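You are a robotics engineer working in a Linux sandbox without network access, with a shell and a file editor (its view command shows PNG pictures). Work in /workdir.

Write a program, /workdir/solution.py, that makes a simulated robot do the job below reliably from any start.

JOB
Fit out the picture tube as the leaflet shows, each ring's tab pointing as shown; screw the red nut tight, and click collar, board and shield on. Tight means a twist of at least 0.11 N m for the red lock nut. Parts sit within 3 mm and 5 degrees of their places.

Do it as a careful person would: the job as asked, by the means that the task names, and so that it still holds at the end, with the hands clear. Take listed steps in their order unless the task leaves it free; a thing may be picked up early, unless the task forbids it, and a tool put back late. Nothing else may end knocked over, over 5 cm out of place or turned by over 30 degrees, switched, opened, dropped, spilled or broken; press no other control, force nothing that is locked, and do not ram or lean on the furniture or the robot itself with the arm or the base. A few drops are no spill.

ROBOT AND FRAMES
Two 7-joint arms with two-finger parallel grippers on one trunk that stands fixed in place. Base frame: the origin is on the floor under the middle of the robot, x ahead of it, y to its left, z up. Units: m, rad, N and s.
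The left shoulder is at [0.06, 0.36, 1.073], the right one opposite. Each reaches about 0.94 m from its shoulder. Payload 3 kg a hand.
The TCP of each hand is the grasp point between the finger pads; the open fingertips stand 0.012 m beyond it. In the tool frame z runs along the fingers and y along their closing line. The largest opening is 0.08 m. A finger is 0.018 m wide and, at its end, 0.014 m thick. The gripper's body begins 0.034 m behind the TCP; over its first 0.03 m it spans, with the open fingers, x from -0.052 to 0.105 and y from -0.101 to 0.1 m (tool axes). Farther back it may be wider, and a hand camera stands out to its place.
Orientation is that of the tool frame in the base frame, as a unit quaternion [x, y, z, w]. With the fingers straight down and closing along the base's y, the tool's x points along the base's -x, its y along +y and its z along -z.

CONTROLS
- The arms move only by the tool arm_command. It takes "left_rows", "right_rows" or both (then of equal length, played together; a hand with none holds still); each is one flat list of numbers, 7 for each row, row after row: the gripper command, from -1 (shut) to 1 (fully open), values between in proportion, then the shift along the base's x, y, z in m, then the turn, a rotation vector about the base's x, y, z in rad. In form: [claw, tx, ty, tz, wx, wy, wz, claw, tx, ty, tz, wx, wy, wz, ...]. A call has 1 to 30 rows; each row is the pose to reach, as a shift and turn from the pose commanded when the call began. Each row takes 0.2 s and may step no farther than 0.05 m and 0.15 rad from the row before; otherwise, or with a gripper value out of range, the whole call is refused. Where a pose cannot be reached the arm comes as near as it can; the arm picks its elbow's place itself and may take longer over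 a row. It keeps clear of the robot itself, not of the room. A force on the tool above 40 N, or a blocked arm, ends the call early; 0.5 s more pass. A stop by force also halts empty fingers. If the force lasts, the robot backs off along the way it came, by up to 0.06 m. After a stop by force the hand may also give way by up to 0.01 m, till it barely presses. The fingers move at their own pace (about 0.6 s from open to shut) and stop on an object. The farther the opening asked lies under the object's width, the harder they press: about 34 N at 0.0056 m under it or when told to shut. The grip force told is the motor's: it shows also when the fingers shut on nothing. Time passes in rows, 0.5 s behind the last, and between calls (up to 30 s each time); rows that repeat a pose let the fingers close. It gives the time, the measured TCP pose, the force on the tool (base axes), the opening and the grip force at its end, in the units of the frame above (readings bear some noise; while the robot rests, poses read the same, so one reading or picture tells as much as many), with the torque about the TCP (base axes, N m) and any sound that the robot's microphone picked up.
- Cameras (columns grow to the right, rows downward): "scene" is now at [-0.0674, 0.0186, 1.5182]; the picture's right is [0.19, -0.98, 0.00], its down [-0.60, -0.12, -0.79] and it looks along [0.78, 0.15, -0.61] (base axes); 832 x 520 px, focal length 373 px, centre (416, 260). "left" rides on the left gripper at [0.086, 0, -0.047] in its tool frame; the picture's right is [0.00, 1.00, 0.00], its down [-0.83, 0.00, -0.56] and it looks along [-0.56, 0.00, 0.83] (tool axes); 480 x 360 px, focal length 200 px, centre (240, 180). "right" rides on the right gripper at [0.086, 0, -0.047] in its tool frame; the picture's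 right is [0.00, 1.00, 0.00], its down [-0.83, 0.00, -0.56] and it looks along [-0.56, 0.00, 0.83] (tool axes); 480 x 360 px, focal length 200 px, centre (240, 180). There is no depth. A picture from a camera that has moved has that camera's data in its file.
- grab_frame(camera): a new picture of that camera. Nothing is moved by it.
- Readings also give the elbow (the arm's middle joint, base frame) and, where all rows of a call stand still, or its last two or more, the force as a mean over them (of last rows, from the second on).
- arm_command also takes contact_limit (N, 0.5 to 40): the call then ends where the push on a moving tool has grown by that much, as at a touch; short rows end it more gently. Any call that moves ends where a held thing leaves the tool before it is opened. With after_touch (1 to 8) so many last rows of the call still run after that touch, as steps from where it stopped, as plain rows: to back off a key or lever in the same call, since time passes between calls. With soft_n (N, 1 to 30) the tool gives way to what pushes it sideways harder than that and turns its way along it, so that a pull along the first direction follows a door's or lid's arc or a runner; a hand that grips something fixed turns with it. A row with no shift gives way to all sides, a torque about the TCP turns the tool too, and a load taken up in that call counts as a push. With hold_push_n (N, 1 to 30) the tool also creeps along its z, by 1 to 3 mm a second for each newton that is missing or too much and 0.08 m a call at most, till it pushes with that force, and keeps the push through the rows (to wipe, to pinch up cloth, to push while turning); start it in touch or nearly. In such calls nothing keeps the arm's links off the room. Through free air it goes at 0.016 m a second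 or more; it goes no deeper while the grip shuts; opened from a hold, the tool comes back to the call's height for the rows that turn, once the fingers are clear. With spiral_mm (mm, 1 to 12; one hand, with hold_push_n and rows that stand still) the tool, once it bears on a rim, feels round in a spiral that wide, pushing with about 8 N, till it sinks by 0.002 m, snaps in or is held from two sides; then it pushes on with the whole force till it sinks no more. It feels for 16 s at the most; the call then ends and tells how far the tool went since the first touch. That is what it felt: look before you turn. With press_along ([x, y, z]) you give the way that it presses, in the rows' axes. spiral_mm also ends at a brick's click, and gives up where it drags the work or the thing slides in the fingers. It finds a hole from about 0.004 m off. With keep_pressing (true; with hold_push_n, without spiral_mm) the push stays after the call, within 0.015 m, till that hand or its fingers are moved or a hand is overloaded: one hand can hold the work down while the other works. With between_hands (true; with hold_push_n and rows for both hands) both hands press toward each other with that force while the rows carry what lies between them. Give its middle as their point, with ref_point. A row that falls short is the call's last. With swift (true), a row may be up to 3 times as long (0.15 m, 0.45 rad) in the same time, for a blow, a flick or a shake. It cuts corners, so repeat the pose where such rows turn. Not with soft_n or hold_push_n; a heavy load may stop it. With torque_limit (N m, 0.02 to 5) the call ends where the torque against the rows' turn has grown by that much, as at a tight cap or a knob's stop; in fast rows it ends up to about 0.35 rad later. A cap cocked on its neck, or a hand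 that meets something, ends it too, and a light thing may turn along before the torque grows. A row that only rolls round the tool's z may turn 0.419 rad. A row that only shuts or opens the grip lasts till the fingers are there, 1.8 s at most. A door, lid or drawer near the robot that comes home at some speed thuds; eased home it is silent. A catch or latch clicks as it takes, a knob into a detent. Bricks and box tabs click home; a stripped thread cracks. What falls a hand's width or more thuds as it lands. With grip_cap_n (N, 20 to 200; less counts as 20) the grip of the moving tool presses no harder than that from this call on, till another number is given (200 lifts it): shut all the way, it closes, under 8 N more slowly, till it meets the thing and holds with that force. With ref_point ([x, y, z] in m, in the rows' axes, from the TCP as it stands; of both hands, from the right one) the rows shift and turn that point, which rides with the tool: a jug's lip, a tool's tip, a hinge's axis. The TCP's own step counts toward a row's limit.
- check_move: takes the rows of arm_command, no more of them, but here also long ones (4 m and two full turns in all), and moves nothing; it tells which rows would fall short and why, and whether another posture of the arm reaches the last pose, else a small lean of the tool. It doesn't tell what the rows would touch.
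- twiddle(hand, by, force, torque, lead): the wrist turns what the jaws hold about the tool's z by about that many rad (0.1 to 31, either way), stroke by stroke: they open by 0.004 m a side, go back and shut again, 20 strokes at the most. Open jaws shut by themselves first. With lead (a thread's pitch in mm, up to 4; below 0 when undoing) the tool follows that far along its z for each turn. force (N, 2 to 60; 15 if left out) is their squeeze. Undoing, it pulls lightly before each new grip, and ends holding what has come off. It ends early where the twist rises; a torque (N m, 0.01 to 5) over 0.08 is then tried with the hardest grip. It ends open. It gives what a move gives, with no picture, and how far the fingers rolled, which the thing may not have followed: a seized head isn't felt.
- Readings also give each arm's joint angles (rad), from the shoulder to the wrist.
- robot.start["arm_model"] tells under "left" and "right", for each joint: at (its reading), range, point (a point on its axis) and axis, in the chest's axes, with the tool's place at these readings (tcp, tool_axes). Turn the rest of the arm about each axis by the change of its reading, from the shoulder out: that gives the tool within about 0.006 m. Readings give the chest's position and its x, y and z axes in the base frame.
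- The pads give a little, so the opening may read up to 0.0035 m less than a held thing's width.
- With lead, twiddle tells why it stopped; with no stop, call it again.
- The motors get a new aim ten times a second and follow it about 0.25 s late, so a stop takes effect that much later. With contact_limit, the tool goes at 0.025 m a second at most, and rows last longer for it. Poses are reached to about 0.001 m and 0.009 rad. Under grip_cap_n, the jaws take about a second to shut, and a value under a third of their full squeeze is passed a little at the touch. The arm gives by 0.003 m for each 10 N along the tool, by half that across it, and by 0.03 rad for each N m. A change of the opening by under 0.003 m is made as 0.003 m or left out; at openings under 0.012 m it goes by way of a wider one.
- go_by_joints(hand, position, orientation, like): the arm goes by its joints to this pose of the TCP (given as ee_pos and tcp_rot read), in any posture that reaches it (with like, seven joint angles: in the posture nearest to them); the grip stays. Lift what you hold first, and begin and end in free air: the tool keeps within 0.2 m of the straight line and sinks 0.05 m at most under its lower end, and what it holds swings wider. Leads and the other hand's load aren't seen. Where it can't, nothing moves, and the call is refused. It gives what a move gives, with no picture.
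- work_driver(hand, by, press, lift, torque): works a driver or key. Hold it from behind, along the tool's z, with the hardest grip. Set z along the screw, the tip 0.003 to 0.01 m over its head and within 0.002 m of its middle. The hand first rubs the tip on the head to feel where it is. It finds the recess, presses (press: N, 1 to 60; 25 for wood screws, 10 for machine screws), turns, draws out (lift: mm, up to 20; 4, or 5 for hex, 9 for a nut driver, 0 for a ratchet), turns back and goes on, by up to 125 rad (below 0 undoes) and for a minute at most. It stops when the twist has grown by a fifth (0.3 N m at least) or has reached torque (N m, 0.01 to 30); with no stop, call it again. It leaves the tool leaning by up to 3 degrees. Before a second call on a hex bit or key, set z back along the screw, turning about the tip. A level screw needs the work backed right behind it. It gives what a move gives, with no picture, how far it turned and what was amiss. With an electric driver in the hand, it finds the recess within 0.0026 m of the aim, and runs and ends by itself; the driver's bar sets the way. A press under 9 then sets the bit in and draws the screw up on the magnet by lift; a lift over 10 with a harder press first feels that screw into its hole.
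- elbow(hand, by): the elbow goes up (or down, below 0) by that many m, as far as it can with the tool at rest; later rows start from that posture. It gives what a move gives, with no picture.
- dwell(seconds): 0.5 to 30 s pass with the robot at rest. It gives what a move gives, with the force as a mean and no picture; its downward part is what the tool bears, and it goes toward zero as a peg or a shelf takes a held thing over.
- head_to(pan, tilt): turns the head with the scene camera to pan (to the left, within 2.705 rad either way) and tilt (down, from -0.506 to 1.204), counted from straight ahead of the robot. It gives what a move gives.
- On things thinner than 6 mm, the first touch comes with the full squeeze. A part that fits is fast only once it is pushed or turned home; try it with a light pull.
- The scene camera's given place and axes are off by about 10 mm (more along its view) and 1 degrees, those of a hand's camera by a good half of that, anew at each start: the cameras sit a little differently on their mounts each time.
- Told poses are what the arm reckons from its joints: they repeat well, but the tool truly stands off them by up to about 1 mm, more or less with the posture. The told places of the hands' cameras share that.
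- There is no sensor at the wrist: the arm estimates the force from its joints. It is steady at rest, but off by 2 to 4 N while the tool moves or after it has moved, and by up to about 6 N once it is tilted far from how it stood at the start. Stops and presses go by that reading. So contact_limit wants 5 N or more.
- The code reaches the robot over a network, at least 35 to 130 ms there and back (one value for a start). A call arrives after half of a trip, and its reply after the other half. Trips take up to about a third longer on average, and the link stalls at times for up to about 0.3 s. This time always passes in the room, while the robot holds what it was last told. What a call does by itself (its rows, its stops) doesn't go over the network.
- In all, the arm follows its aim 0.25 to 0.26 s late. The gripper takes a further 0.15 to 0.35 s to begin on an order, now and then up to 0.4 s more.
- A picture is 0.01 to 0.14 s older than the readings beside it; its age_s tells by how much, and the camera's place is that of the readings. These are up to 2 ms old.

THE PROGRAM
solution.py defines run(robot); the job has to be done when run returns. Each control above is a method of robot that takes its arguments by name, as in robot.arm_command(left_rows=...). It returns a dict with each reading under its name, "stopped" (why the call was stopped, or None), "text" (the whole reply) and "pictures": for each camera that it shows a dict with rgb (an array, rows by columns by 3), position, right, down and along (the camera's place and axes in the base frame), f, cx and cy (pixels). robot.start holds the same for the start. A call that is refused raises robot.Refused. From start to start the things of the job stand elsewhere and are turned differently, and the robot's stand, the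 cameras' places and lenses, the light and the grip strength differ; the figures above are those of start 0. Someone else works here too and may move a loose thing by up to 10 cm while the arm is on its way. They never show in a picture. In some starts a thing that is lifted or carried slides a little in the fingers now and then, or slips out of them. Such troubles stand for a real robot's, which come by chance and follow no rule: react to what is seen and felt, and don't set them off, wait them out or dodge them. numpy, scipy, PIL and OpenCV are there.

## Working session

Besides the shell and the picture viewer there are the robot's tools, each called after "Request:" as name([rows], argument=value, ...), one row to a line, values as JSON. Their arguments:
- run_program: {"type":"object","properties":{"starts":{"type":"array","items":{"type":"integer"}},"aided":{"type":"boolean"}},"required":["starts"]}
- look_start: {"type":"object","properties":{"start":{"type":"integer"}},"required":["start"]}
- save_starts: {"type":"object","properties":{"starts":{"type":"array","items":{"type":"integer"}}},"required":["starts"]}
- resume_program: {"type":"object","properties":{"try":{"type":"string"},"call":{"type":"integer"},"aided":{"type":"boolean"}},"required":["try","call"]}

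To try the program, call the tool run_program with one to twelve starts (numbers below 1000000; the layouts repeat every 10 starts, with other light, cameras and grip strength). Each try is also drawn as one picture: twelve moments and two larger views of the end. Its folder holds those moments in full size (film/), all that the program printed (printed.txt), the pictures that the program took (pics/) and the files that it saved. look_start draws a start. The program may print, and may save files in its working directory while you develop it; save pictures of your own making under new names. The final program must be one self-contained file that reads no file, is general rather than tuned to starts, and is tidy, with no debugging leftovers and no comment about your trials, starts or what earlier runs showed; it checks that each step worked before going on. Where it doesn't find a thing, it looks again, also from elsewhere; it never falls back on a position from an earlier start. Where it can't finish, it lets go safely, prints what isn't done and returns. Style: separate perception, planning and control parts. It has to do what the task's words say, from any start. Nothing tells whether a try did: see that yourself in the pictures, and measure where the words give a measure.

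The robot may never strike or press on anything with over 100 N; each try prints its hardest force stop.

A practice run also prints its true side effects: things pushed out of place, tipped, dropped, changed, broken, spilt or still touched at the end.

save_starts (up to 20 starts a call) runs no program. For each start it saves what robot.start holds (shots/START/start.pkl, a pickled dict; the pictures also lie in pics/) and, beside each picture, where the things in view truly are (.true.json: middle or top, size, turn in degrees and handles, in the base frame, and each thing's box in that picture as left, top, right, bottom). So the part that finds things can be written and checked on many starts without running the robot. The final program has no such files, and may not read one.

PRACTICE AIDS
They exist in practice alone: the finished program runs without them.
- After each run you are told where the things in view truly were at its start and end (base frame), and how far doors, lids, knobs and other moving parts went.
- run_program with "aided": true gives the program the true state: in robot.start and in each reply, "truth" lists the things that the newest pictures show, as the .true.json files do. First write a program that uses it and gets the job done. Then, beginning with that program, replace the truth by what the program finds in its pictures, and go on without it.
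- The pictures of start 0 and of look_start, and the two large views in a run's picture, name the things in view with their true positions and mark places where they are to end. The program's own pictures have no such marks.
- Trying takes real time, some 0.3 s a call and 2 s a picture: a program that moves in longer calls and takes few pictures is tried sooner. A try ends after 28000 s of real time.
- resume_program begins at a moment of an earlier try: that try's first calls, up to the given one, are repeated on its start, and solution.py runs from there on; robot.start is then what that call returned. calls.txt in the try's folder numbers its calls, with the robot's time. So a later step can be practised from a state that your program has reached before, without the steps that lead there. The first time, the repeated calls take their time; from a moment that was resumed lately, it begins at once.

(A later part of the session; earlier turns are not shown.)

```bash
cd /workdir; cat src/52_grasps.py src/54_planner.py
```

```text
class Grasp:
    """A way to hold a part.

    The pads meet it at `site`, `depth` beyond the tool point (both in mm), the camera lies
    opposite to the bearing `yaw`, and the hand leans by `lean` about the closing line.
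    In the part's frame, `approach` is the tool's pose before the fingers shut, `tool` that after.
    """

    def __init__(self, site, yaw, lean, depth, width, cost=0.0, skew=0.0):
        self.site, self.yaw, self.lean, self.width = np.array(site) * MM, yaw * DEG, lean * DEG, width * MM
        self.tool, self.approach = (tool_pose(self.site, self.yaw + turn, (0, self.lean)) @ pose((0, 0, -depth * MM))
                                    for turn in (0, skew * DEG))
        self.opening = 80 * MM if skew else min(self.width + 14 * MM, 80 * MM)
        self.cost = cost + (lean / 25) ** 2


def round_grasps(kind, height, depths, width, leans):
    """Grasps from all sides but that of a tab; the first of the depths is the best."""
    yaws = [yaw for yaw in range(0, 360, 15) if kind not in RINGS or abs(wrap(yaw, 180)) <= 45]
    return [Grasp((0, 0, height), yaw, lean, depth, width, 0.5 * rank)
            for yaw in yaws for lean in leans for rank, depth in enumerate(depths)]


def flat_grasps(height, depths, sizes, offsets, leans, skews=(0,)):
    """Grasps across either side of a rectangle, at its middle or off it.

    A skewed grasp turns the part square as the fingers shut.
    """
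    grasps = []
    for yaw, offset, skew in itertools.product((0, 90, 180, 270), offsets, skews):
        length, width = np.roll(sizes, yaw // 90)
        site = apply(upright(UP * height, yaw * DEG), np.array([offset, 0, 0]))
        cost = abs(offset) / 15 + abs(skew) / 10 + 0.3 * (length < width)
        if width / np.cos(skew * DEG) + 18 * np.tan(abs(skew) * DEG) < 73:
            grasps += [Grasp(site, yaw, lean, depth, width, cost + 0.5 * rank, skew)
                       for lean in leans for rank, depth in enumerate(depths)]
    return grasps


def coil_grasps():
    """Grasps across the wire, off the middle of a side so that the palm passes the neck."""
    sides = [(side + sign * offset, cost) for side, offsets, cost in
             ((0, (30, 36), 0), (180, (30, 36), 0), (90, (25,), 1.5), (270, (25,), 1.5)) for offset in offsets for sign in (-1, 1)]
    bearings, costs = np.transpose(sides)
    return [Grasp(point / MM, np.arctan2(way[1], way[0]) / DEG + flip, 0, 7.8, 10, cost)
            for point, way, cost in zip(*COIL.shape[0].line(bearings * DEG), costs) for flip in (0, 180)]


@functools.lru_cache(maxsize=None)
def grasps_for(kind, fitting):
    """The grasps with which a kind of part can be fitted, or else those that can shift it."""
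    steep = (0, -15, 15, -25, 25, -35, 35, -42, 42, -49, 49)
    slight = (0, -10, 10, -18, 18, -25, 25, -32, 32)
    if kind is COIL:
        return coil_grasps()
    if kind is YOKE and fitting:
        grasps = round_grasps(kind, 70, (7, 10.5), 28.6, (0, -10, 10))
        return [grasp for grasp in grasps if abs(wrap(grasp.yaw - np.pi)) < 50 * DEG]
    if kind is YOKE:
        return round_grasps(kind, 66, (4,), 28.6, steep)
    if kind is BOARD and fitting:
        return flat_grasps(13.75, (3, 6), (66, 56), (0,), (0,))
    if kind is BOARD:
        return flat_grasps(13.75, (3, 6), (66, 56), (0, -12, 12, -20, 20), steep, (0, -12, 12, -24, 24))
    if kind is SHIELD:
        return flat_grasps(9, (7, 9), (27.6, 37.6), (0,), (0,) if fitting else slight)
    if kind is COLLAR and fitting:  # the fingertips have to stay clear of the nut
        return [grasp for lean in slight[:5] for grasp in round_grasps(kind, 4.5, (10.3 + abs(lean) / 14,), 31.4, (lean,))]
    if kind is COLLAR:
        return round_grasps(kind, 4.5, (9, 10.5), 31.4, slight)
    if kind is NUT:
        return round_grasps(kind, 4.5, (7, 9), 39.4, slight)
    return round_grasps(kind, 2.1, (9.4, 10.6), 2 * kind.shape[0].radii[0] / MM, slight)


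PINCH_OPENING = 40 * MM


def fingertips(gap):
    """The corners of the fingertips in the tool frame."""
    return np.array([(x, side * (gap / 2 + y), FINGERTIP)
                     for x in (-9 * MM, 9 * MM) for y in (0, 14 * MM) for side in (-1, 1)])


def squared(grip, grasp, kind):
    """A part's pose in the tool frame as the shut fingers leave it: centred, and flat against the pads."""
    wanted = inverse(grasp.tool)
    site = apply(grip, grasp.site)
    if kind not in RINGS:
        grip = wanted
    return shifted(grip, site * [1, 0, 1] - apply(grip, grasp.site))


class Transfer:
    """A plan to take a part with an arm and a grasp, and to bring it to the pose `goal` (its seat if it `fits`)."""

    def __init__(self, arm, grasp, goal, fits, cost):
        self.arm, self.grasp, self.goal, self.fits, self.cost = arm, grasp, goal, fits, cost
        self.opening = grasp.opening

    def start(self, frame):
        return frame @ self.grasp.approach


def press_pose(yaw, lean):
    """The pose of the shut hand with the lowest part of its fingertips at the origin."""
    tool = tool_pose((0, 0, 0), yaw, lean)
    return tool @ pose((*np.sign(tool[2, :2].round(6)) * (8 * MM, 12 * MM), -FINGERTIP))


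PRESSES = np.array([press_pose(yaw * DEG, np.array([side, lean]) * DEG) for yaw in range(0, 360, 10)
                    for lean in (-56, -42, -28, -14, 0, 14, 28, 35, 42, 49, 56, 63) for side in range(-40, 41, 8)])


class Drag:
    """A plan to slide a part under the shut fingertips, which press on `site` (in its frame) and `turn` on the way."""

    fits, opening = False, 14 * MM

    def __init__(self, arm, site, press, shift, turn, cost):
        self.arm, self.site, self.press, self.shift, self.turn, self.cost = arm, site, press, shift, turn, cost

    def start(self, frame):
        return self.tool(apply(frame, self.site), 0)

    def tool(self, point, share):
        """The tool pose after a share of the way from `point`."""
        return upright(point + share * self.shift, share * self.turn) @ self.press


def line(start, end, step=0.04, winding=0):
    """The rows from one tool pose to another; `winding` adds full turns to the shortest way round."""
    (yaw, lean), (end_yaw, end_lean) = yaw_and_lean(start), yaw_and_lean(end)
    shift, turn = end[:3, 3] - start[:3, 3], wrap(end_yaw - yaw) + 2 * np.pi * winding
    count = int(max(norm(shift) / step, np.hypot(1.05 * turn, norm(end_lean - lean)) / 0.14)) + 1
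    return [tool_pose(start[:3, 3] + k * shift, yaw + k * turn, lean + k * (end_lean - lean))
            for k in np.arange(1, count + 1) / count]


class Planner:
    """Chooses grasps, viewpoints and ways that keep the arms in reach and clear of the scene."""

    def __init__(self, scene, arms):
        self.scene, self.arms = scene, arms

    def clearances(self, centres, radii, without=None):
        """For each row of spheres, how far each sphere stays over the floor and from all else."""
        points = centres.reshape(-1, 3)
        over = (points[:, 2] - self.scene.floor(points)).reshape(centres.shape[:2]) - radii
        apart = self.scene.distance(points, without, np.tile(radii, len(centres)) + 0.03)
        return over, apart.reshape(centres.shape[:2]) - radii

    def rest_pose(self, arm):
        """Where an idle hand waits."""
        return tool_pose(np.r_[arm.chain.shoulder[:2] + (0.34, 0), self.scene.table.level + 0.33])

    def rate(self, arm, tools, gaps, without=None, lifts=(0.0, 0.05), costs=0.0, most=150):
        """The cost of each tool pose with the way up from it; infinite if out of reach or in collision.

        Only the `most` poses that are easiest to reach are looked at closely.
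        """
        tools = np.asarray(tools)
        costs, gaps = np.array(np.broadcast_to(costs, len(tools))), np.broadcast_to(gaps, len(tools))
        wrists = tools[:, :3, 3] - 0.2 * tools[:, :3, 2]
        costs[norm(wrists - arm.chain.shoulder) > 0.82] = np.inf
        for other in self.arms:
            costs[(norm(wrists[:, :2] - self.rest_pose(other)[:2, 3]) < 0.3) & (other is not arm)] = np.inf
        wanted = np.where(Chain.RADII > 0.02, 20 * MM, 7 * MM)
        for lift in lifts:
            chosen = np.flatnonzero(np.isfinite(costs))
            if len(chosen):
                joints, strain = arm.chain.solve(raised(tools[chosen], lift))
                costs[chosen] += strain / len(lifts)
                best = np.argsort(costs[chosen])[:most]
                costs[np.delete(chosen, best)] = np.inf
                chosen, joints = chosen[best], joints[best]
                over, apart = self.clearances(arm.chain.spheres(joints, gaps[chosen]), Chain.RADII, without)
                crowding = 3 * np.maximum(1 - apart / wanted, 0).max(1) ** 2
                clear = (apart.min(1) > 0.7 * MM) & ((over - 3 * MM * (Chain.RADII > 0)).min(1) > -0.3 * MM)
                costs[chosen] += np.where(clear, crowding, np.inf)
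        return costs

    def resting(self, part):
        """A part's pose, lifted out of the floor if it was seen slightly too low."""
        skin = np.r_[apply(part.frame, part.kind.skin), [part.frame[:3, 3]]]
        return raised(part.frame, np.clip((self.scene.floor(skin) - skin[:, 2]).max(), 0, 4 * MM))

    def release_pose(self, kind, goal, grasp_tool):
        """The tool pose at which a part bound for its seat `goal` is let go."""
        tool = goal @ grasp_tool
        lowest = self.scene.tube.frame[2, 3] + (0.087 if kind is COIL else LOWEST_OVER_NECK)
        if kind is NUT:
            tool = raised(tool, self.scene.tube.frame[2, 3] + THREAD_START - goal[2, 3])
        return raised(tool, max(lowest - tool[2, 3], 0))

    def hover_height(self, kind, seat):
        """How far over its seat a part is lined up."""
        top = self.scene.tube.frame[2, 3] + self.scene.tube.kind.height
        return top - seat[2, 3] + {COIL: 0.055, YOKE: 0.02}.get(kind, 0.012)

    def _transfers(self, arm, part, goals, fitting, goal_costs=0.0):
        """The ways in which an arm can bring a part to one of the `goals`."""
        frame, grasps = self.resting(part), grasps_for(part.kind, fitting)
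        costs = self.rate(arm, [frame @ grasp.approach for grasp in grasps], [grasp.opening for grasp in grasps],
                          part, costs=[grasp.cost + 2 * part.misses.count(grasp) for grasp in grasps], most=400)
        best = [i for i in np.argsort(costs)[:60 if fitting else 14] if np.isfinite(costs[i])]
        pairs = list(itertools.product([grasps[i] for i in best], goals))
        if not pairs:
            return []
        costs = np.add.outer(costs[best] + 0.4 * arm.parked, np.broadcast_to(goal_costs, len(goals))).ravel()
        costs += [0.15 * abs(wrap(yaw_of(goal) - yaw_of(frame))) for _, goal in pairs]
        tools = [self.release_pose(part.kind, goal, grasp.tool) if fitting else goal @ grasp.tool for grasp, goal in pairs]
        lift = self.hover_height(part.kind, goals[0]) if fitting else 0.05
        lift -= tools[0][2, 3] - (goals[0] @ pairs[0][0].tool)[2, 3]
        gaps = [grasp.width + 6 * MM if fitting else grasp.opening for grasp, _ in pairs]
        costs = self.rate(arm, tools, gaps, part, (0.0, lift), costs, most=300)
        return [Transfer(arm, *pair, fitting, cost) for pair, cost in zip(pairs, costs) if np.isfinite(cost)]

    def fitting(self, part):
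        """The best transfer of a part straight to its seat, or None."""
        turns = np.arange(0, 2 * np.pi - 0.01, part.kind.period or 20 * DEG)
        goals = [self.scene.seat_of(part) @ upright((0, 0, 0), turn) for turn in turns]
        transfers = [transfer for arm in self.arms for transfer in self._transfers(arm, part, goals, True)]
        return min(transfers, key=lambda transfer: transfer.cost, default=None)

    def free_spots(self, arm, part):
        """Poses on the table or the ring board at which an arm may set a part down, and their costs."""
        table, radius = self.scene.table, part.kind.radius
        points = apply(table.frame, np.array(list(itertools.product(*(spread(-h, h, 0.01) for h in table.half), [0]))))
        points = points[(table.inset(points) > radius + 0.02) & (apply(inverse(table.frame), points)[:, 0] < 0.06 - radius)]
        points[:, 2] = self.scene.floor(points)
        rim = [self.scene.floor(points + (radius + 3 * MM) * heading(angle)) for angle in np.arange(8) * np.pi / 4]
        room = self.scene.distance(points + 6 * MM * UP, part) - radius
        fitter = min(self.arms, key=lambda other: norm(self.scene.tube.frame[:3, 3] - other.chain.shoulder))
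        stretch, own = (norm(points[:, :2] - some.chain.shoulder[:2]) for some in (fitter, arm))
        costs = (2 * np.maximum(1 - room / 0.05, 0) ** 2 + 2 * norm(points - part.frame[:3, 3])
                 + 40 * np.maximum(stretch - 0.74, 0) + 10 * np.maximum(own - 0.76, 0))
        costs[(np.abs(rim - points[:, 2]).max(0) > MM) | (room < 6 * MM) | (stretch > 0.79) | (own > 0.88)] = np.inf
        spots = []
        while len(spots) < 24 and np.isfinite(costs.min()):
            best = costs.argmin()
            spots.append((points[best] + MM * UP, costs[best]))
            costs[norm(points - points[best]) < 0.025] = np.inf
        turns = yaw_of(part.frame) + np.arange(12) * 30 * DEG
        return [upright(point, turn) for point, _ in spots for turn in turns], [cost for _, cost in spots for _ in turns]

    def shifting(self, part, sake=None):
        """The best transfer of a part to a free spot from where it can be fitted, or None.

        It may be shifted for the `sake` of another part, which then has to be free for fitting.
        """
        transfers = []
        for arm in self.arms:
            goals, costs = self.free_spots(arm, part)
            transfers += self._transfers(arm, part, goals, False, costs)
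        frame, tried, found = part.frame, [], []
        for transfer in sorted(transfers, key=lambda transfer: transfer.cost):
            if len(tried) < (8 if found else 40) and not any(transfer.goal is goal for goal in tried):
                tried.append(transfer.goal)
                part.frame = transfer.goal
                sequel = self.fitting(sake or part)
                if sequel:
                    found.append((transfer.cost + sequel.cost, len(found), transfer))
        part.frame = frame
        return min(found)[2] if found else None

    def awkwardness(self, part, points):
        """How hard a part would be to take at these points of the table: far off, or hemmed in."""
        stretch = np.min([norm(points[:, :2] - arm.chain.shoulder[:2]) for arm in self.arms], 0)
        room = self.scene.distance(points + 0.055 * UP, part, 0.2)
        return 30 * np.maximum(stretch - 0.74, 0) + 8 * np.maximum(1 - room / 0.13, 0) ** 2

    def dragging(self, part):
        """A Drag that brings a flat part to an easier place, or None."""
        if part.kind not in FLAT_TOPS:
            return None
        foot = np.r_[part.frame[:2, 3], self.scene.table.level]
        shifts = np.array([length * heading(bearing * DEG)
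                           for length in (0.02, 0.035, 0.05, 0.07, 0.1, 0.13) for bearing in range(0, 360, 12)])
        track = foot + np.multiply.outer(np.linspace(0, 1, 9), shifts)
        room = self.scene.distance(track.reshape(-1, 3) + 8 * MM * UP, part).reshape(track.shape[:2])
        gain = self.awkwardness(part, foot[None]) - self.awkwardness(part, track[-1])
        useful = (gain > 0.3) & (room.min(0) > min(0.9 * part.kind.radius, room[0, 0] - 2 * MM))
        useful &= self.scene.table.inset(track[-1]) > part.kind.radius
        frame, found = self.resting(part), []
        top = apply(frame, UP * FLAT_TOPS[part.kind])
        sites = apply(inverse(frame), top - 4 * MM * unit(shifts))  # behind the middle, lest the part tip
        slant = 2 * (1 + PRESSES[:, 2, 2])
        for arm in self.arms:
            starts = self.rate(arm, shifted(PRESSES, top), 0.0, part, (0.0, 0.04), slant, most=1500)
            drags = [Drag(arm, sites[j], PRESSES[i], shifts[j], turn * DEG, starts[i] - 2 * gain[j] + abs(turn) / 60)
                     for i in np.argsort(starts)[:8] if np.isfinite(starts[i])
                     for j in np.flatnonzero(useful) for turn in (0, -20, 20, -40, 40)]
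            for share in (1.0, 0.5, 0.25, 0.75, 0.0):
                if drags:
                    tools = [drag.tool(apply(frame, drag.site), share) for drag in drags]
                    for drag, cost in zip(drags, self.rate(arm, tools, 0.0, part, (0.0,), most=3000)):
                        drag.cost += cost / 2
                    drags = [drag for drag in drags if np.isfinite(drag.cost)]
            found += drags
        return min(found, key=lambda drag: drag.cost, default=None)

    def centring(self, coil):
        """A Drag that slides the coil to the middle of the tube's base, pressing where it sticks out."""
        shift = (self.scene.seat_of(coil) - coil.frame)[:3, 3] * [1, 1, 0]
        drags = []
        for site, along in zip(*COIL.shape[0].line(np.arange(0, 360, 10) * DEG)):
            outward = coil.frame[:3, :3] @ np.cross(along, UP)
            askew = 1 + unit(coil.frame[:3, :3] @ (site * [1, 1, 0])) @ unit(shift)
            for lean, side in itertools.product((10, 20, 30), (1, -1)):
                press = tool_pose((0, 0, 0), np.arctan2(*(side * outward[1::-1])), (0, side * lean * DEG))
                press = press @ pose((-side * 4 * MM, 0, -FINGERTIP - COIL.shape[0].radius))
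                drags += [Drag(arm, site, press, shift, 0.0, 6 * askew + lean / 30) for arm in self.arms]
        for arm in self.arms:
            mine = [drag for drag in drags if drag.arm is arm]
            for drag, cost in zip(mine, self.rate(arm, [drag.start(coil.frame) for drag in mine], Drag.opening, coil)):
                drag.cost += cost
        best = min(drags, key=lambda drag: drag.cost)
        if np.isinf(best.cost):
            raise Failed("no hand gets at the coil")
        return best

    def next_move(self, part):
        """The plan that brings a part to its seat, or else nearer to being fitted; None if there is none."""
        plan = self.fitting(part) or self.shifting(part)
        if plan is None or not plan.fits and plan.cost > 6:
            return self.dragging(part) or plan
        return plan

    def still_good(self, part, plan):
        """Whether a plan can be carried out with the part where it is now known to lie."""
        gap = 0.0 if isinstance(plan, Drag) else plan.opening
        return self.rate(plan.arm, [plan.start(self.resting(part))], gap, part, (0.0, 0.04))[0] < max(plan.cost, 3) + 1

    def spot_for_load(self, arm):
        """A free pose on the table for the part that an arm holds, or else the one that it came from."""
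        goals, costs = self.free_spots(arm, arm.load)
        if goals:
            tools = np.array(goals) @ inverse(arm.grip)
            costs = self.rate(arm, tools, arm.gap + 12 * MM, arm.load, (2 * MM, 0.04), costs)
            if np.isfinite(costs.min()):
                return goals[costs.argmin()]
        return arm.taken_at @ arm.grip

    def feasible(self, arm, tool):
        """Whether an arm can bring what it holds to a tool pose, if only just."""
        joints, strain = arm.chain.solve(tool[None])
        apart = self.clearances(arm.chain.spheres(joints, arm.gap), Chain.RADII, arm.load)[1]
        return np.isfinite(strain[0]) and apart.min() > -3 * MM

    @staticmethod
    def carried(part, grip):
        """The grip to reckon with in placing a part: the coil is left to droop, as it levels out on landing."""
        if part.kind is not COIL:
            return grip
        level = pose(turn=(0, np.pi, 0))
        site = apply(inverse(grip), 7.8 * MM * UP)
        levelled = level @ upright(-7.8 * MM * UP, yaw_of(level @ grip)) @ pose(-site)
        return shifted(levelled, apply(grip - levelled, 5 * MM * UP) * [1, 1, 0])

    def wrench(self, nut):
        """The arm and the upright tool pose with which the nut is turned."""
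        point = apply(self.scene.tube.frame, UP * (LOWEST_OVER_NECK + 4 * MM))
        arm = min(self.arms, key=lambda arm: norm(point - arm.chain.shoulder))
        tools = np.array([tool_pose(point, yaw * DEG) for yaw in range(0, 360, 15)])
        roll = arm.chain.solve(tools)[0][:, 6] - (arm.chain.low[6] + arm.chain.high[6]) / 2
        costs = self.rate(arm, tools, 52 * MM, nut, costs=np.abs(roll))
        if np.isinf(costs.min()):
            raise Failed("no hand gets round the nut")
        return arm, tools[costs.argmin()]

    def pinch(self, ring, frame):
        """The arm and the tool pose whose fingers, in shutting, sweep a ring's tab to where `frame` has it."""
        grasps = [Grasp((32, 0, 2.1), yaw, lean, 9.4, 9.5) for yaw in (0, 180) for lean in range(-40, 41, 8)]
        options = []
        for arm in self.arms:
            costs = self.rate(arm, [frame @ grasp.tool for grasp in grasps], PINCH_OPENING, ring,
                              costs=[grasp.cost + 0.4 * arm.parked for grasp in grasps])
            options.append((costs.min(), arm, frame @ grasps[costs.argmin()].tool))
        cost, arm, tool = min(options, key=lambda option: option[0])
        if np.isinf(cost):
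            raise Failed(f"no hand gets at the tab of the {ring.kind.name}")
        return arm, tool

    def glances(self, arm, part, target, gap):
        """The poses from which a part is looked at on the way to a tool pose; the last lies right over that."""
        options = list(itertools.product((-35, 35, -20, 20, 0), (0.085, 0.06)))
        tools = [nudged(target, np.r_[UP * height, UP * turn * DEG]) for turn, height in options]
        costs = self.rate(arm, tools, gap, None, (0.0,), [-abs(turn) / 35 - 10 * height for turn, height in options])
        return [tools[costs.argmin()]] * bool(np.isfinite(costs.min())) + [raised(target, 0.04)]

    def viewpoint(self, arm, point, distance, bearing, pitch):
        """A tool pose from which the camera sees a point, as near as may be to the wish.

        The camera is to look along `bearing`, `pitch` away from straight down.
        """
        camera = arm.mount
        changes = np.array(list(itertools.product(np.arange(-6, 6) * 30, (-10, 0, 12, 24), (1, 1.2, 1.45, 1.75))))
        tools = []
        for turn, flatter, farther in changes:
            tool = tool_pose(point, bearing + turn * DEG, (0, np.arccos(camera[2, 2]) - pitch - flatter * DEG))
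            tools.append(tool @ pose(-camera[:3, 3] - distance * farther * camera[:3, 2]))
        costs = np.abs(changes[:, 0]) / 40 + np.abs(changes[:, 1]) / 25 + 3 * (changes[:, 2] - 1)
        costs = self.rate(arm, tools, arm.gap, arm.load, (-0.015, 0.02), costs, most=200)
        return tools[costs.argmin()] if np.isfinite(costs.min()) else None

    def _load_points(self, arm):
        """Points of the held part in the tool frame, also as they would hang if it drooped."""
        if arm.load is None:
            return np.zeros((0, 3))
        skin = arm.load.kind.skin
        points = apply(arm.grip, skin[::len(skin) // 50 + 1])
        return np.r_[points, points + np.outer(0.25 * norm(points[:, :2]), UP)]

    def _way_cost(self, arm, tools):
        """The cost of a way (the first pose is its start); infinite if it is blocked."""
        tools = np.array(tools)
        joints, strain = arm.chain.solve(tools)
        stretch = norm(tools[:3, :3, 3] - 0.2 * tools[:3, :3, 2] - arm.chain.shoulder)
        strain[:3] = np.where(np.isinf(strain[:3]) & (stretch <= max(stretch[0], 0.7)), 0, strain[:3])
        if np.isinf(strain).any() or np.abs(np.diff(joints, axis=0)).max() > 0.7:
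            return np.inf
        load = self._load_points(arm)
        centres = np.concatenate([arm.chain.spheres(joints, max(arm.gap, arm.opening)),
                                  load @ tools[:, :3, :3].transpose(0, 2, 1) + tools[:, None, :3, 3]], 1)
        radii = np.r_[Chain.RADII, np.zeros(len(load))]
        clear = np.minimum(*self.clearances(centres, radii, arm.load)).min(1)
        for other in self.arms:
            if other is not arm:
                theirs = other.chain.spheres(other.joints[None], other.gap)[0]
                apart = norm(centres[:, radii > 0.01, None] - theirs[Chain.RADII > 0.01]) - Chain.RADII[Chain.RADII > 0.01]
                clear = np.minimum(clear, (apart.min(2) - radii[radii > 0.01]).min(1) - 0.02)
        steps = np.arange(len(clear))
        ends = np.minimum(clear[0] + 4 * MM * steps, clear[-1] + 4 * MM * steps[::-1])
        if (clear < np.minimum(12 * MM, ends - 6 * MM)).any():
            return np.inf
        cost = len(tools) + 12 * (np.maximum(1 - clear / 0.03, 0) ** 2).sum() + 0.5 * strain.sum()
        if arm.load is not None:  # what may slip is carried over the table, well within its edges
            cost += 60 * np.maximum(0.1 - self.scene.table.inset((tools @ arm.grip)[:, :3, 3]), 0).sum()
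        return cost

    def _detour(self, arm, tool, height, pull, side=0.0, rise=1.0, lean=1.0):
        """Two stops that lead away from a tool pose.

        The first lies the share `rise` of the way up to `height` over the table.  The second lies at
        that height, drawn in toward the shoulder and to the `side`, with that share of the lean.
        """
        climb = max(self.scene.table.level + height - tool[2, 3], 0)
        inward = unit((arm.chain.shoulder - tool[:3, 3]) * [1, 1, 0])
        tools = shifted(np.tile(raised(tool, rise * climb), (10, 1, 1)), np.outer(np.arange(10) * 0.02, inward))
        first = tools[np.argmin(arm.chain.solve(tools)[1] + 0.3 * np.arange(10))]
        position = first[:3, 3] + (1 - rise) * climb * UP + pull * inward + side * np.cross(UP, inward)
        yaw, tilt = yaw_and_lean(tool)
        return [first, tool_pose(position, yaw, lean * tilt)]

    def way(self, arm, goal):
        """Rows that take an arm from where it is to a tool pose through free air."""
        start = arm.aim
        joints = arm.chain.solve(np.array([start, goal]))[0]
        turn = wrap(yaw_and_lean(goal)[0] - yaw_and_lean(start)[0])
        winding = round((np.diff(joints[:, 0] - joints[:, 6])[0] * arm.chain.axes[0, 2] - turn) / (2 * np.pi))
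        plain = [[option] * 2 for option in itertools.product((0.0, 0.12, 0.2, 0.27, 0.33, 0.39), (0.0, 0.1))]
        random = np.random.default_rng(0).uniform((0.1, -0.03, -0.12, 0, 0), (0.42, 0.2, 0.12, 1, 1), (400, 2, 5))
        best, best_cost = None, np.inf
        for number, (leave, arrive) in enumerate([*plain, *random]):
            if best and number % 40 == len(plain) and best_cost < len(best) + 0.2 * number + 12:
                break
            stops = [start, *self._detour(arm, start, *leave), *self._detour(arm, goal, *arrive)[::-1], goal]
            rows = [row for leg, (first, second) in enumerate(zip(stops, stops[1:]))
                    if leg == 2 or norm(step_between(first, second)) > 1e-6
                    for row in line(first, second, winding=winding * (leg == 2))]
            cost = self._way_cost(arm, [start, *rows]) if len(rows) < best_cost else np.inf
            if cost < best_cost:
                best, best_cost = rows, cost
        if best is None:
            raise Failed(f"the {arm.hand} arm has no free way")
        return best
```

```bash
cd /workdir; cat dbg.py; cat src/32_fit.py; cat src/50_kinematics.py
```

```text
# ---- development wrapper (never in the final file) ----
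import pickle, time as _time, sys as _sys, traceback as _tb
np.set_printoptions(precision=1, suppress=True, linewidth=200)
_TN = {'tube': 'picture tube', 'coil': 'blue degaussing coil', 'yoke': 'deflection yoke', 'purple ring': 'purple magnet ring', 'green ring': 'green magnet ring', 'yellow ring': 'yellow magnet ring', 'spacer': 'white spacer', 'nut': 'red lock nut', 'collar': 'steel neck collar', 'board': 'brown neck board', 'shield': 'tin shield', 'ring board': 'ring board'}
class _D: truth = []; n = 0; t = 0; calls = 0; log = None; job = None; depth = 0
def _log(*a):
    if _D.log is None: _D.log = open('log.txt', 'w')
    print('%4.0f c%-3d' % (_D.t, _D.calls) + ' ' * _D.depth, *a, file=_D.log, flush=True)
def _err(kind, frame):
    if frame is None: return 'None'
    T = [t for t in _D.truth or [] if t['name'] == _TN[kind.name]]
    s = '%s y%.0f t%.0f' % (np.round(frame[:3, 3] * 1000, 1).tolist(), yaw_of(frame) / DEG, tilt_of(frame) / DEG)
    if not T: return s
    lo, hi = kind.skin.min(0), kind.skin.max(0); m = (lo + hi) / 2
    if kind.name == 'yoke': m = np.array([0, 0, 0.035])
    if kind.name == 'tube': m = np.array([0, 0, 0.108])
    c = apply(frame, m); t = min(T, key=lambda t: norm(t['centre'] - c))
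    return s + ' ERR %s yaw %.0f tilt %d' % ((c - t['centre']) * 1000, wrap(yaw_of(frame) - (t['yaw'] - 90) * DEG, kind.period) / DEG if kind.period else 0, t['tilt'])
_call = Link.call
def _c(self, control, **a):
    r = _call(self, control, **a); _D.calls += 1; _D.t = r.get('time', _D.t)
    if control == 'grab_frame': _D.truth = r.get('truth')
    else:
        h = a.get('hand') or ('left' if 'left_rows' in a else 'right')
        x = [l.split("joints allow a turn about the tool's z of: ")[0][:130] if 'joints allow' not in l or control != 'twiddle' else l[-130:] for l in r['text'].split('\n') if 'joints allow' not in l or control == 'twiddle']
        x = [l[:130].replace('the force on the tool changed by as much as was asked', 'TOUCH').split('; the commanded')[0] for l in x if not l.startswith(('left_', 'right_', 'time', 'chest', 'head'))]
        o = {k: v for k, v in a.items() if not k.endswith('rows') and k not in ('press_along', 'hand')}
        if x or o: _log(' ', h[0], control[:7], o, np.round(np.array(r[h + '_ee_pos']) * 1000, 1).tolist(), 'F', r[h + '_contact_force'], 'gap', r[h + '_finger_gap'], 'J3', r[h + '_joint angles'][2], x)
    return r
Link.call = _c
_view = Arm.view
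def _v(self, picture=None):
    v = _view(self, picture); _D.n += 1; v.n = _D.n
    pickle.dump((dict(rgb=v.rgb, f=v.focal, cx=240., cy=180., position=v.told[:3, 3], right=v.told[:3, 0], down=v.told[:3, 1], along=v.told[:3, 2]), v.hand, v.tool, v.gap, _D.truth), open('v%03d.pkl' % _D.n, 'wb'))
    return v
Arm.view = _v
def _state():
    j = _D.job; sc = j.scene
    return dict(mount=j.calibration.mount, tint=j.calibration.tint, table=(sc.table.frame, sc.table.half), frames=[None if t.frame is None else t.frame.copy() for t in [sc.tube, sc.tray, *sc.parts]], loose=[p in sc.loose for p in sc.parts], lost=[t.lost for t in [sc.tube, sc.tray, *sc.parts]])
def _wrap(name, before, after):
    f = globals()[name]
    def g(*a, **k):
        b = before(*a, **k); st = _state(); t0 = _time.process_time(); _D.fits = []; r = f(*a, **k)
        pickle.dump((st, b), open('%s%03d.pkl' % (name, _D.n), 'wb'))
        _log(name, 'v%d' % _D.n, after(r, *a, **k), '|', ' '.join('%.2f/%.2f' % x for x in _D.fits[:8])); return r
    globals()[name] = g
_fit = Fit.__init__
def _fi(self, *a, **k): _fit(self, *a, **k); _D.fits.append((self.score, self.support))
Fit.__init__ = _fi; _D.fits = []
_ix = lambda p: _D.job.scene.parts.index(p)
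_wrap('confirm', lambda sc, p, vs: (_ix(p), [v.n for v in vs], [v.n for v in p.views]), lambda r, sc, p, vs: '%s %s%s' % (p.kind.name, _err(p.kind, p.frame), ' LOST' * int(p.lost)))
_wrap('held_pose', lambda sc, p, g, v: (_ix(p), g, v.n), lambda r, sc, p, g, v: '%s %s d%s' % (p.kind.name, _err(p.kind, v.tool @ (g if r is None else r)), 'NONE' if r is None else step_between(g, r) / np.repeat([MM, DEG], 3)))
_wrap('track_tube', lambda sc, vs, sl, *a: ([v.n for v in vs], sl), lambda r, sc, *a: _err(sc.tube.kind, sc.tube.frame) + ' LOST' * int(sc.tube.lost))
_wrap('fitted_pose', lambda sc, p, g, vs: (_ix(p), g, [v.n for v in vs]), lambda r, sc, p, g, vs: '%s %s off%s' % (p.kind.name, _err(p.kind, r), '' if r is None else step_between(g, r) / np.repeat([MM, DEG], 3)))
_wrap('find_things', lambda sc, th, vs, ar: ([v.n for v in vs], (ar.frame, ar.half), [t.kind.name for t in th]), lambda r, sc, th, vs, ar: '; '.join('%s %s' % (t.kind.name, 'LOST' if t.lost else np.round(t.frame[:3, 3] * 1000).astype(int).tolist()) for t in th))
def _step(name):
    f = getattr(Job, name)
    def g(self, *a):
        d = []
        for x in a:
            if isinstance(x, Part): d.append(x.kind.name)
            if isinstance(x, Transfer): d.append('%s yaw %.0f lean %.0f cost %.1f goal %s' % (x.arm.hand, x.grasp.yaw / DEG, x.grasp.lean / DEG, x.cost, np.round(x.goal[:3, 3], 3).tolist()))
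            if isinstance(x, Drag): d.append('%s shift %s turn %.0f' % (x.arm.hand, x.shift * 1000, x.turn / DEG))
        if name != 'go': _log(name.upper(), *d)
        _D.depth += 1
        try: return f(self, *a)
        except Failed as e:
            if not hasattr(e, 'seen'): e.seen = 1; _log('FAILED', e); print('%.0f %s: %s' % (_D.t, name, str(e)[:110]))
            raise
        finally: _D.depth -= 1
    setattr(Job, name, g)
for _n in ('go', 'survey', 'find', 'gauge_tube', 'take', 'set_down', 'drag', 'line_up', 'put_on', 'tighten', 'attempt', 'recover', 'approach', 'turn_tab', 'centre'):
    if hasattr(Job, _n): _step(_n)
_init = Job.__init__
def _i(self, robot): _D.job = self; _init(self, robot); pickle.dump(robot.start, open('start.pkl', 'wb'))
Job.__init__ = _i
_sv = Job.survey
def _s(self):
    _sv(self); sc = self.scene
    pickle.dump(((sc.table.frame, sc.table.half), (sc.clutter.corner, np.float16(sc.clutter.grid)), [(b.frame, b.kind.shape[0].low, b.kind.shape[0].high) for b in sc.fixtures]), open('room.pkl', 'wb'))
Job.survey = _s
_run = run
def run(robot):
    t0 = _time.process_time()
    try: _run(robot)
    except Exception: print(_tb.format_exc()[-900:])
    print('cpu %.0f views %d loose %s' % (_time.process_time() - t0, _D.n, [p.kind.name for p in _D.job.scene.loose]))
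def colour_samples(kind, frame, eye, rays, cell, others=()):
    """What a grid of rays would show of a part, as {colour: (points, weights)}.

    The points are in the part's frame.  Those of a colour weigh positive, those just beside
    it negative, so that a perfect match sums to 1.  `cell` is the grid's pitch at the part.
    """
    reach, index, solids = cast([Body(kind, frame), *others], eye, rays.reshape(-1, 3))
    reach, index = reach.reshape(rays.shape[:2]), index.reshape(rays.shape[:2])
    own = (index >= 0) & (index < len(kind.shape))
    names = [solid.colour for solid in solids] + ["nothing"]
    found = {}
    for colour in sorted({solid.colour for solid in kind.shape} - {None}):
        inside = own & np.array([name == colour for name in names])[index]
        if inside.sum() < 4:
            continue
        gap, nearest = ndimage.distance_transform_edt(~inside, return_indices=True)
        differs = np.array([not alike(name, colour) if name else colour == "hole" for name in names])[index]
        beside = differs & (gap * cell < max(3.5 * MM, 0.06 * kind.radius, 1.5 * cell))
        depth = np.where(own, reach, reach[tuple(nearest)])
        points, weights = [], []
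        for cells, sign in ((inside, 1), (beside, -1)):
            chosen = np.flatnonzero(cells)
            chosen = chosen[np.random.default_rng(0).permutation(len(chosen))[:120]]
            points.append(eye + rays.reshape(-1, 3)[chosen] * depth.ravel()[chosen, None])
            weights.append(np.full(len(chosen), sign * inside.sum() ** 0.33 / max(len(chosen), 20)))
        found[colour] = (apply(inverse(frame), np.concatenate(points)), np.concatenate(weights))
    total = sum(weights[weights > 0].sum() for _, weights in found.values())
    return {colour: (points, weights / total) for colour, (points, weights) in found.items()}


class Template:
    """The colours that a view should show of a part at about a given pose."""

    def __init__(self, kind, frame, view, others=()):
        self.view, self.samples = view, {}
        pixels, depth = view.project(apply(frame, kind.skin))
        scale = view.focal / max(np.median(depth), 0.03)
        low = np.maximum(pixels.min(0) - 5 * MM * scale, 0)
        high = np.minimum(pixels.max(0) + 5 * MM * scale, view.rgb.shape[1::-1])
        inside = ((pixels >= low) & (pixels <= high)).all(1).mean()
        self.size = 0.0
        if (high - low).min() > 4 and inside > 0:
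            pitch = max((high - low).max() / 70, 0.7)
            grid = np.dstack(np.meshgrid(*[np.arange(a, b, pitch) for a, b in zip(low, high)]))
            others = [*others, view.body]
            self.samples = colour_samples(kind, frame, view.eye, view.rays(grid), pitch / scale, others)
            self.size = scale * inside ** 2 * bool(self.samples)

    def scores(self, frames):
        """How well the picture fits the part at each of these poses (1: perfectly)."""
        total = np.zeros(len(frames))
        local = (inverse(self.view.camera) @ frames)[:, :3].astype(np.float32)
        for colour, (points, weights) in self.samples.items():
            seen = np.float32(np.c_[points, np.ones(len(points))]) @ local.transpose(0, 2, 1)
            pixels = seen[..., :2] * (self.view.focal / np.maximum(seen[..., 2:], 1e-3)) + self.view.centre
            total += sample(self.view.colour(colour), pixels) @ weights
        return total


def colour_scores(templates, frames):
    sizes = np.array([template.size for template in templates])
    return sizes @ [template.scores(frames) for template in templates] / max(sizes.sum(), 1e-9)


def visible_edges(kind, frame, view, others):
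    """The edges of a part that a view should show: points and directions in the part's
    frame, and the colours on their two sides (None where unknown or the same)."""
    eye = apply(inverse(frame), view.eye)
    spacing = max(2 * norm(eye) / view.focal, kind.radius / 40)
    edges = [(*solid.edges(eye, spacing), number) for number, solid in enumerate(kind.shape) if solid.sharp]
    points, directions = (np.concatenate([edge[k] for edge in edges]) for k in (0, 1))
    owner = np.concatenate([np.full(len(edge[0]), edge[2]) for edge in edges])
    pixels, across = edge_pixels(view, frame, points, directions)
    keep = ((pixels > 6) & (pixels < np.subtract(view.rgb.shape[1::-1], 7))).all(1)
    points, directions, owner, pixels, across = (a[keep] for a in (points, directions, owner, pixels, across))
    bodies = [Body(kind, frame), *others, view.body]
    rays = view.rays(np.concatenate([pixels + shift * across for shift in (-0.3, 0.3, -3, 3)]))
    reach, index, solids = cast(bodies, view.eye, rays)
    behind, index = reach.reshape(4, -1) - norm(apply(frame, points) - view.eye), index.reshape(4, -1)
    mine = index[:2] == owner
    outline = (mine[0] != mine[1]) & (np.where(mine[0], behind[1], behind[0]) > -1.5 * MM)
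    crease = mine.all(0) & (behind[:2].max(0) > -0.6 * MM)
    names = np.array([solid.colour for solid in solids] + [None], object)
    at_hand = (index >= len(solids) - len(view.body.kind.shape)).any(0)
    keep = (outline | crease) & ~at_hand
    sides = names[index[:2, keep]]
    sides[:, [alike(*pair) for pair in sides.T]] = None
    return points[keep], directions[keep], sides


def edge_pixels(view, frame, points, directions):
    """Where edge points lie in a view, and the unit steps across the edges there."""
    pixels = view.project(apply(frame, points))[0]
    along = unit(view.project(apply(frame, points + 0.1 * MM * directions))[0] - pixels)
    return pixels, np.c_[-along[:, 1], along[:, 0]]


def match_edges(view, pixels, across, sides, slack):
    """How far across each edge the picture's edge lies, and how clear that is (0 to 1)."""
    offsets = np.arange(-2.5 * slack - 2, 2.5 * slack + 2.1, 0.5)
    line = pixels[:, None] + offsets[:, None] * across[:, None]
    colours = sample(view.smooth, line)
    slope = norm(colours[:, 2:] - colours[:, :-2])[:, 1:-1]
    change = np.zeros(line.shape[:2])
    for colour in set(sides.ravel()) - {None}:
        sign = (sides[1] == colour) * 1.0 - (sides[0] == colour)
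        change += sign[:, None] * sample(view.colour(colour), line)
    known = (sides != None).any(0)[:, None]  # noqa: E711
    expected = np.where(known, np.clip(0.3 + 1.5 * (change[:, 4:] - change[:, :-4]), 0, 1), 0.5)
    offsets = offsets[2:-2]
    peak = (slope[:, 1:-1] >= slope[:, 2:]) & (slope[:, 1:-1] > slope[:, :-2])
    clear = (slope / (slope + 0.08) * expected)[:, 1:-1] * peak
    best = (clear * np.exp(-0.5 * (offsets[1:-1] / slack) ** 2)).argmax(1)
    rows = np.arange(len(best))
    before, top, after = (slope[rows, best + k] for k in range(3))
    fine = 0.25 * (before - after) / np.minimum(before - 2 * top + after, -1e-6)
    return offsets[best + 1] + np.clip(fine, -0.25, 0.25), clear[rows, best]


def best_turn(kind, frame, views, others, span):
    """The turn about its axis, within `span`, at which a round part's blocks lie best on the pictures' edges."""
    blocks, body = (Kind(kind.name, [solid for solid in kind.shape if isinstance(solid, sort)]) for sort in (Box, Cone))
    turns = np.arange(-span, span, 0.4 * DEG)
    scores = -(turns / span) ** 2
    for view in views:
        points, directions, _ = visible_edges(blocks, frame, view, [Body(body, frame), *others])
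        for number, turn in enumerate(turns if len(points) else ()):
            pixels, across = edge_pixels(view, frame @ upright((0, 0, 0), turn), points, directions)
            steps = np.array([across, across[:, ::-1] * (-1, 1)])
            slope, other_way = norm(sample(view.smooth, pixels + steps) - sample(view.smooth, pixels - steps))
            scores[number] += (np.maximum(slope - other_way, 0) / (slope + 0.08)).sum()
    return turns[ndimage.gaussian_filter1d(scores, 1).argmax()]


class Fit:
    """Finds the pose of a part in some views, near a guess.

    `doubt` holds the guess's likely error along and about the axes of the pose `pivot` (else
    the base's axes through the part); `others` are bodies that may hide the part.
    Results: frame, score (colours), support (edges), and how far it lies off the guess (surprise).
    """

    def __init__(self, kind, views, guess, doubt, pivot=None, others=(), search=True):
        self.kind, self.views, self.guess, self.others = kind, views, guess, list(others)
        pivot = pose(guess[:3, 3]) if pivot is None else pivot
        self.basis = np.kron(np.eye(2), pivot[:3, :3]) * doubt
        self.basis[:3, 3:] = np.cross(self.basis[3:, 3:].T, guess[:3, 3] - pivot[:3, 3]).T
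        self.frame, self.support = guess, 0.0
        coloured = any(solid.colour for solid in kind.shape)
        if search and coloured:
            self._search()
        for slack in (2.0, 1.2, 0.8):
            self._snap(slack)
            if kind is YOKE and slack == 2.0:
                self._turn()
        self.score = colour_scores(self._templates(), self.frame[None])[0] if coloured else 0.5
        self.surprise = norm(np.linalg.solve(self.basis, step_between(self.guess, self.frame)))
        self.merit = self.score + self.support
        self.good = self.score > 0.2 and self.support > 0.5

    def _templates(self):
        return [Template(self.kind, self.frame, view, self.others) for view in self.views]

    def _search(self):
        """A narrowing random search for the pose at which the colours fit best."""
        random, middle, width = np.random.default_rng(0), np.zeros(6), np.full(6, 1.2)
        for round_number in range(6):
            if round_number % 3 == 0:
                templates = self._templates()
            tries = middle + width * np.r_[np.zeros((1, 6)), random.normal(size=(250, 6))]
            steps = tries @ self.basis.T
            frames = np.tile(self.guess, (len(steps), 1, 1))
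            frames[:, :3, :3] = Rotation.from_rotvec(steps[:, 3:]).as_matrix() @ self.guess[:3, :3]
            frames[:, :3, 3] += steps[:, :3]
            order = np.argsort(0.004 * (tries ** 2).sum(1) - colour_scores(templates, frames))
            middle, width = tries[order[0]], 0.45 * width + 0.3 * tries[order[:12]].std(0)
            self.frame = frames[order[0]]

    def _turn(self):
        """Finds the turn of a part that shows it only by a few small blocks."""
        turn = upright((0, 0, 0), best_turn(self.kind, self.frame, self.views, self.others, 15 * DEG))
        self.frame = self.frame @ turn
        self.guess = self.guess @ upright((0, 0, 0), yaw_of(inverse(self.guess) @ self.frame))

    def _snap(self, slack):
        """Gauss-Newton steps that lay the part's edges on those in the pictures."""
        edges = [(view, *visible_edges(self.kind, self.frame, view, self.others)) for view in self.views]
        edges = [edge for edge in edges if len(edge[1]) > 8]
        prior = np.linalg.inv(self.basis @ self.basis.T)
        for _ in range(4 if edges else 0):
            system, pull, agree = prior.copy(), prior @ step_between(self.frame, self.guess), []
            for view, points, directions, sides in edges:
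                pixels, across = edge_pixels(view, self.frame, points, directions)
                miss, clear = match_edges(view, pixels, across, sides, slack)
                world = apply(self.frame, points)
                scale = view.focal / view.project(world)[1]
                slope = np.c_[across, -(across * (pixels - view.centre)).sum(1) / view.focal]
                slope = slope @ view.camera[:3, :3].T * scale[:, None]
                slope = np.c_[slope, np.cross(world - self.frame[:3, 3], slope)]
                weight = clear / (1 + (miss / (0.6 * slack)) ** 2) ** 2 * min(1, 150 / len(miss)) / 0.7 ** 2
                system += slope.T @ (slope * weight[:, None])
                pull += slope.T @ (weight * miss)
                agree.append((clear > 0.15) & (np.abs(miss) < np.maximum(1, 0.6 * MM * scale)))
            self.frame = nudged(self.frame, np.linalg.solve(system, pull))
            self.support = np.concatenate(agree).mean()


# ======================================================================================
# Planning
# ======================================================================================

def hand_spheres():
    """Spheres that fill the hand and wrist: x, y, z, radius (tool frame) and the finger they ride on."""
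    spheres = [(0, 0, z, radius, 0) for z, radius in ((-135, 52), (-170, 52), (-203, 60), (-237, 58))]
    spheres += [(87, 0, -49, 22, 0), (78, 0, -76, 18, 0), (50, 0, -90, 16, 0), (0, 68, -122, 25, 0), (0, -68, -122, 25, 0)]
    spheres += [(-44, y, z, 9, 0) for y in (-11, 11) for z in (-52, -73)] + [(-30, 0, -56, 12, 0)]
    for y in np.linspace(-96, 96, 17):
        spheres += [(x, y, -40, 6, 0) for x in (-14, 0, 14)]
    for y in np.linspace(-86, 86, 9):
        spheres += [(x * side, y, z, 17, 0) for x, z in ((10, -58), (16, -83)) for side in (-1, 1)]
    for side in (-1, 1):
        spheres += [(x, side * y, z, 0, side) for x in (-9, 0, 9) for y in (0, 7, 14) for z in (FINGERTIP / MM, 3)]
        spheres += [(0, side * 10, -6, 10, side), (0, side * 14, -16, 12, side), (0, side * 15, -27, 12, side)]
    return np.array(spheres) * [MM, MM, MM, MM, 1]


class Chain:
    """The kinematics and the bulk of one arm, with its elbow up."""

    HAND = hand_spheres()
    # Spheres of the forearm: how far back from the wrist, how far to the inner side, radius.
    FOREARM = np.array([(0, 0, 56), (0, 40, 56), (0, 76, 56), (45, 90, 42), (90, 85, 40), (135, 68, 42),
                        (180, 35, 55), (230, 0, 62), (290, 0, 62)]) * MM
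    RADII = np.r_[HAND[:, 3], FOREARM[:, 2], 0.11]
    FREE = [0, 1, 3, 4, 5, 6]

    def __init__(self, model, chest):
        self.at, self.anchors = np.array(model["at"]), apply(chest, np.array(model["point"]))
        self.axes = unit(np.array(model["axis"])) @ chest[:3, :3].T
        self.tool = chest @ pose(model["tcp"], Rotation.from_matrix(np.transpose(model["tool_axes"])).as_rotvec())
        self.shoulder = self.anchors[0]
        self.inward = -np.sign(model["point"][0][1])
        self.low, self.high = np.array(model["range"]).T + [[0.2], [-0.2]]
        self.low[3], self.low[5] = 0.62, 0.3  # short of the stretched elbow and the straight wrist

    def forward(self, joints):
        """Tool poses, and points on and directions of the joint axes, for rows of joint angles."""
        moved, anchors, axes = np.eye(4)[None], [], []
        for anchor, axis, angles in zip(self.anchors, self.axes, (joints - self.at).T):
            turn = np.tile(np.eye(4), (len(joints), 1, 1))
            turn[:, :3, :3] = Rotation.from_rotvec(np.outer(angles, axis)).as_matrix()
            turn[:, :3, 3] = anchor - turn[:, :3, :3] @ anchor
            moved = moved @ turn
            anchors.append(moved[:, :3, :3] @ anchor + moved[:, :3, 3])
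            axes.append(moved[:, :3, :3] @ axis)
        return moved @ self.tool, np.stack(anchors, 1), np.stack(axes, 1)

    def bearing(self, points):
        return np.arctan2(points[..., 1] - self.shoulder[1], points[..., 0] - self.shoulder[0])

    def solve(self, tools):
        """Joint angles for tool poses, and how awkward they are (infinite where out of reach)."""
        joints = np.tile([0.0, 0.4, 0.0, 1.4, 0.0, 1.2, 0.0], (len(tools), 1))
        joints[:, 0] = self.bearing(tools[:, :3, 3] - 0.2 * tools[:, :3, 2]) * self.axes[0, 2]
        now, _, axes = self.forward(joints)
        roll = now[:, :3, :3].transpose(0, 2, 1) @ tools[:, :3, :3]
        joints[:, 6] = np.arctan2(roll[:, 1, 0] - roll[:, 0, 1], roll[:, 0, 0] + roll[:, 1, 1])
        joints[:, 6] *= (axes[:, 6] * now[:, :3, 2]).sum(1)
        for _ in range(10):
            now, anchors, axes = self.forward(joints)
            turn = Rotation.from_matrix(tools[:, :3, :3] @ now[:, :3, :3].transpose(0, 2, 1)).as_rotvec()
            miss = np.c_[tools[:, :3, 3] - now[:, :3, 3], 0.3 * turn]
            slopes = np.dstack([np.cross(axes, now[:, None, :3, 3] - anchors), 0.3 * axes])[:, self.FREE]
            step = np.linalg.solve(slopes @ slopes.transpose(0, 2, 1) + 2e-5 * np.eye(6), slopes @ miss[..., None])[..., 0]
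            joints[:, self.FREE] += step / np.maximum(np.abs(step).max(1, keepdims=True) / 0.6, 1)
            joints[:, 3] = np.maximum(joints[:, 3], self.low[3] - 0.05)
        middle = (self.low[6] + self.high[6]) / 2
        joints[:, 6] = middle + wrap(joints[:, 6] - middle)
        room = np.minimum(joints - self.low, self.high - joints)
        strain = (np.maximum(1 - room / 0.45, 0) ** 2).sum(1)
        return joints, np.where((norm(miss) < MM) & (room.min(1) > 0), strain, np.inf)

    def spheres(self, joints, gaps):
        """The middles of the spheres with the RADII, for rows of joint angles and finger gaps."""
        tools, anchors, axes = self.forward(joints)
        hand = self.HAND[:, :3] + np.multiply.outer(np.broadcast_to(gaps, len(joints)) / 2, np.outer(self.HAND[:, 4], (0, 1, 0)))
        hand = hand @ tools[:, :3, :3].transpose(0, 2, 1) + tools[:, None, :3, 3]
        back = axes[:, 4] * np.sign((axes[:, 4] * (anchors[:, 3] - anchors[:, 4])).sum(1, keepdims=True))
        forearm = anchors[:, None, 4] + self.FOREARM[:, :2] @ np.stack([back, self.inward * axes[:, 5]], 1)
        return np.concatenate([hand, forearm, anchors[:, None, 3]], 1)
```

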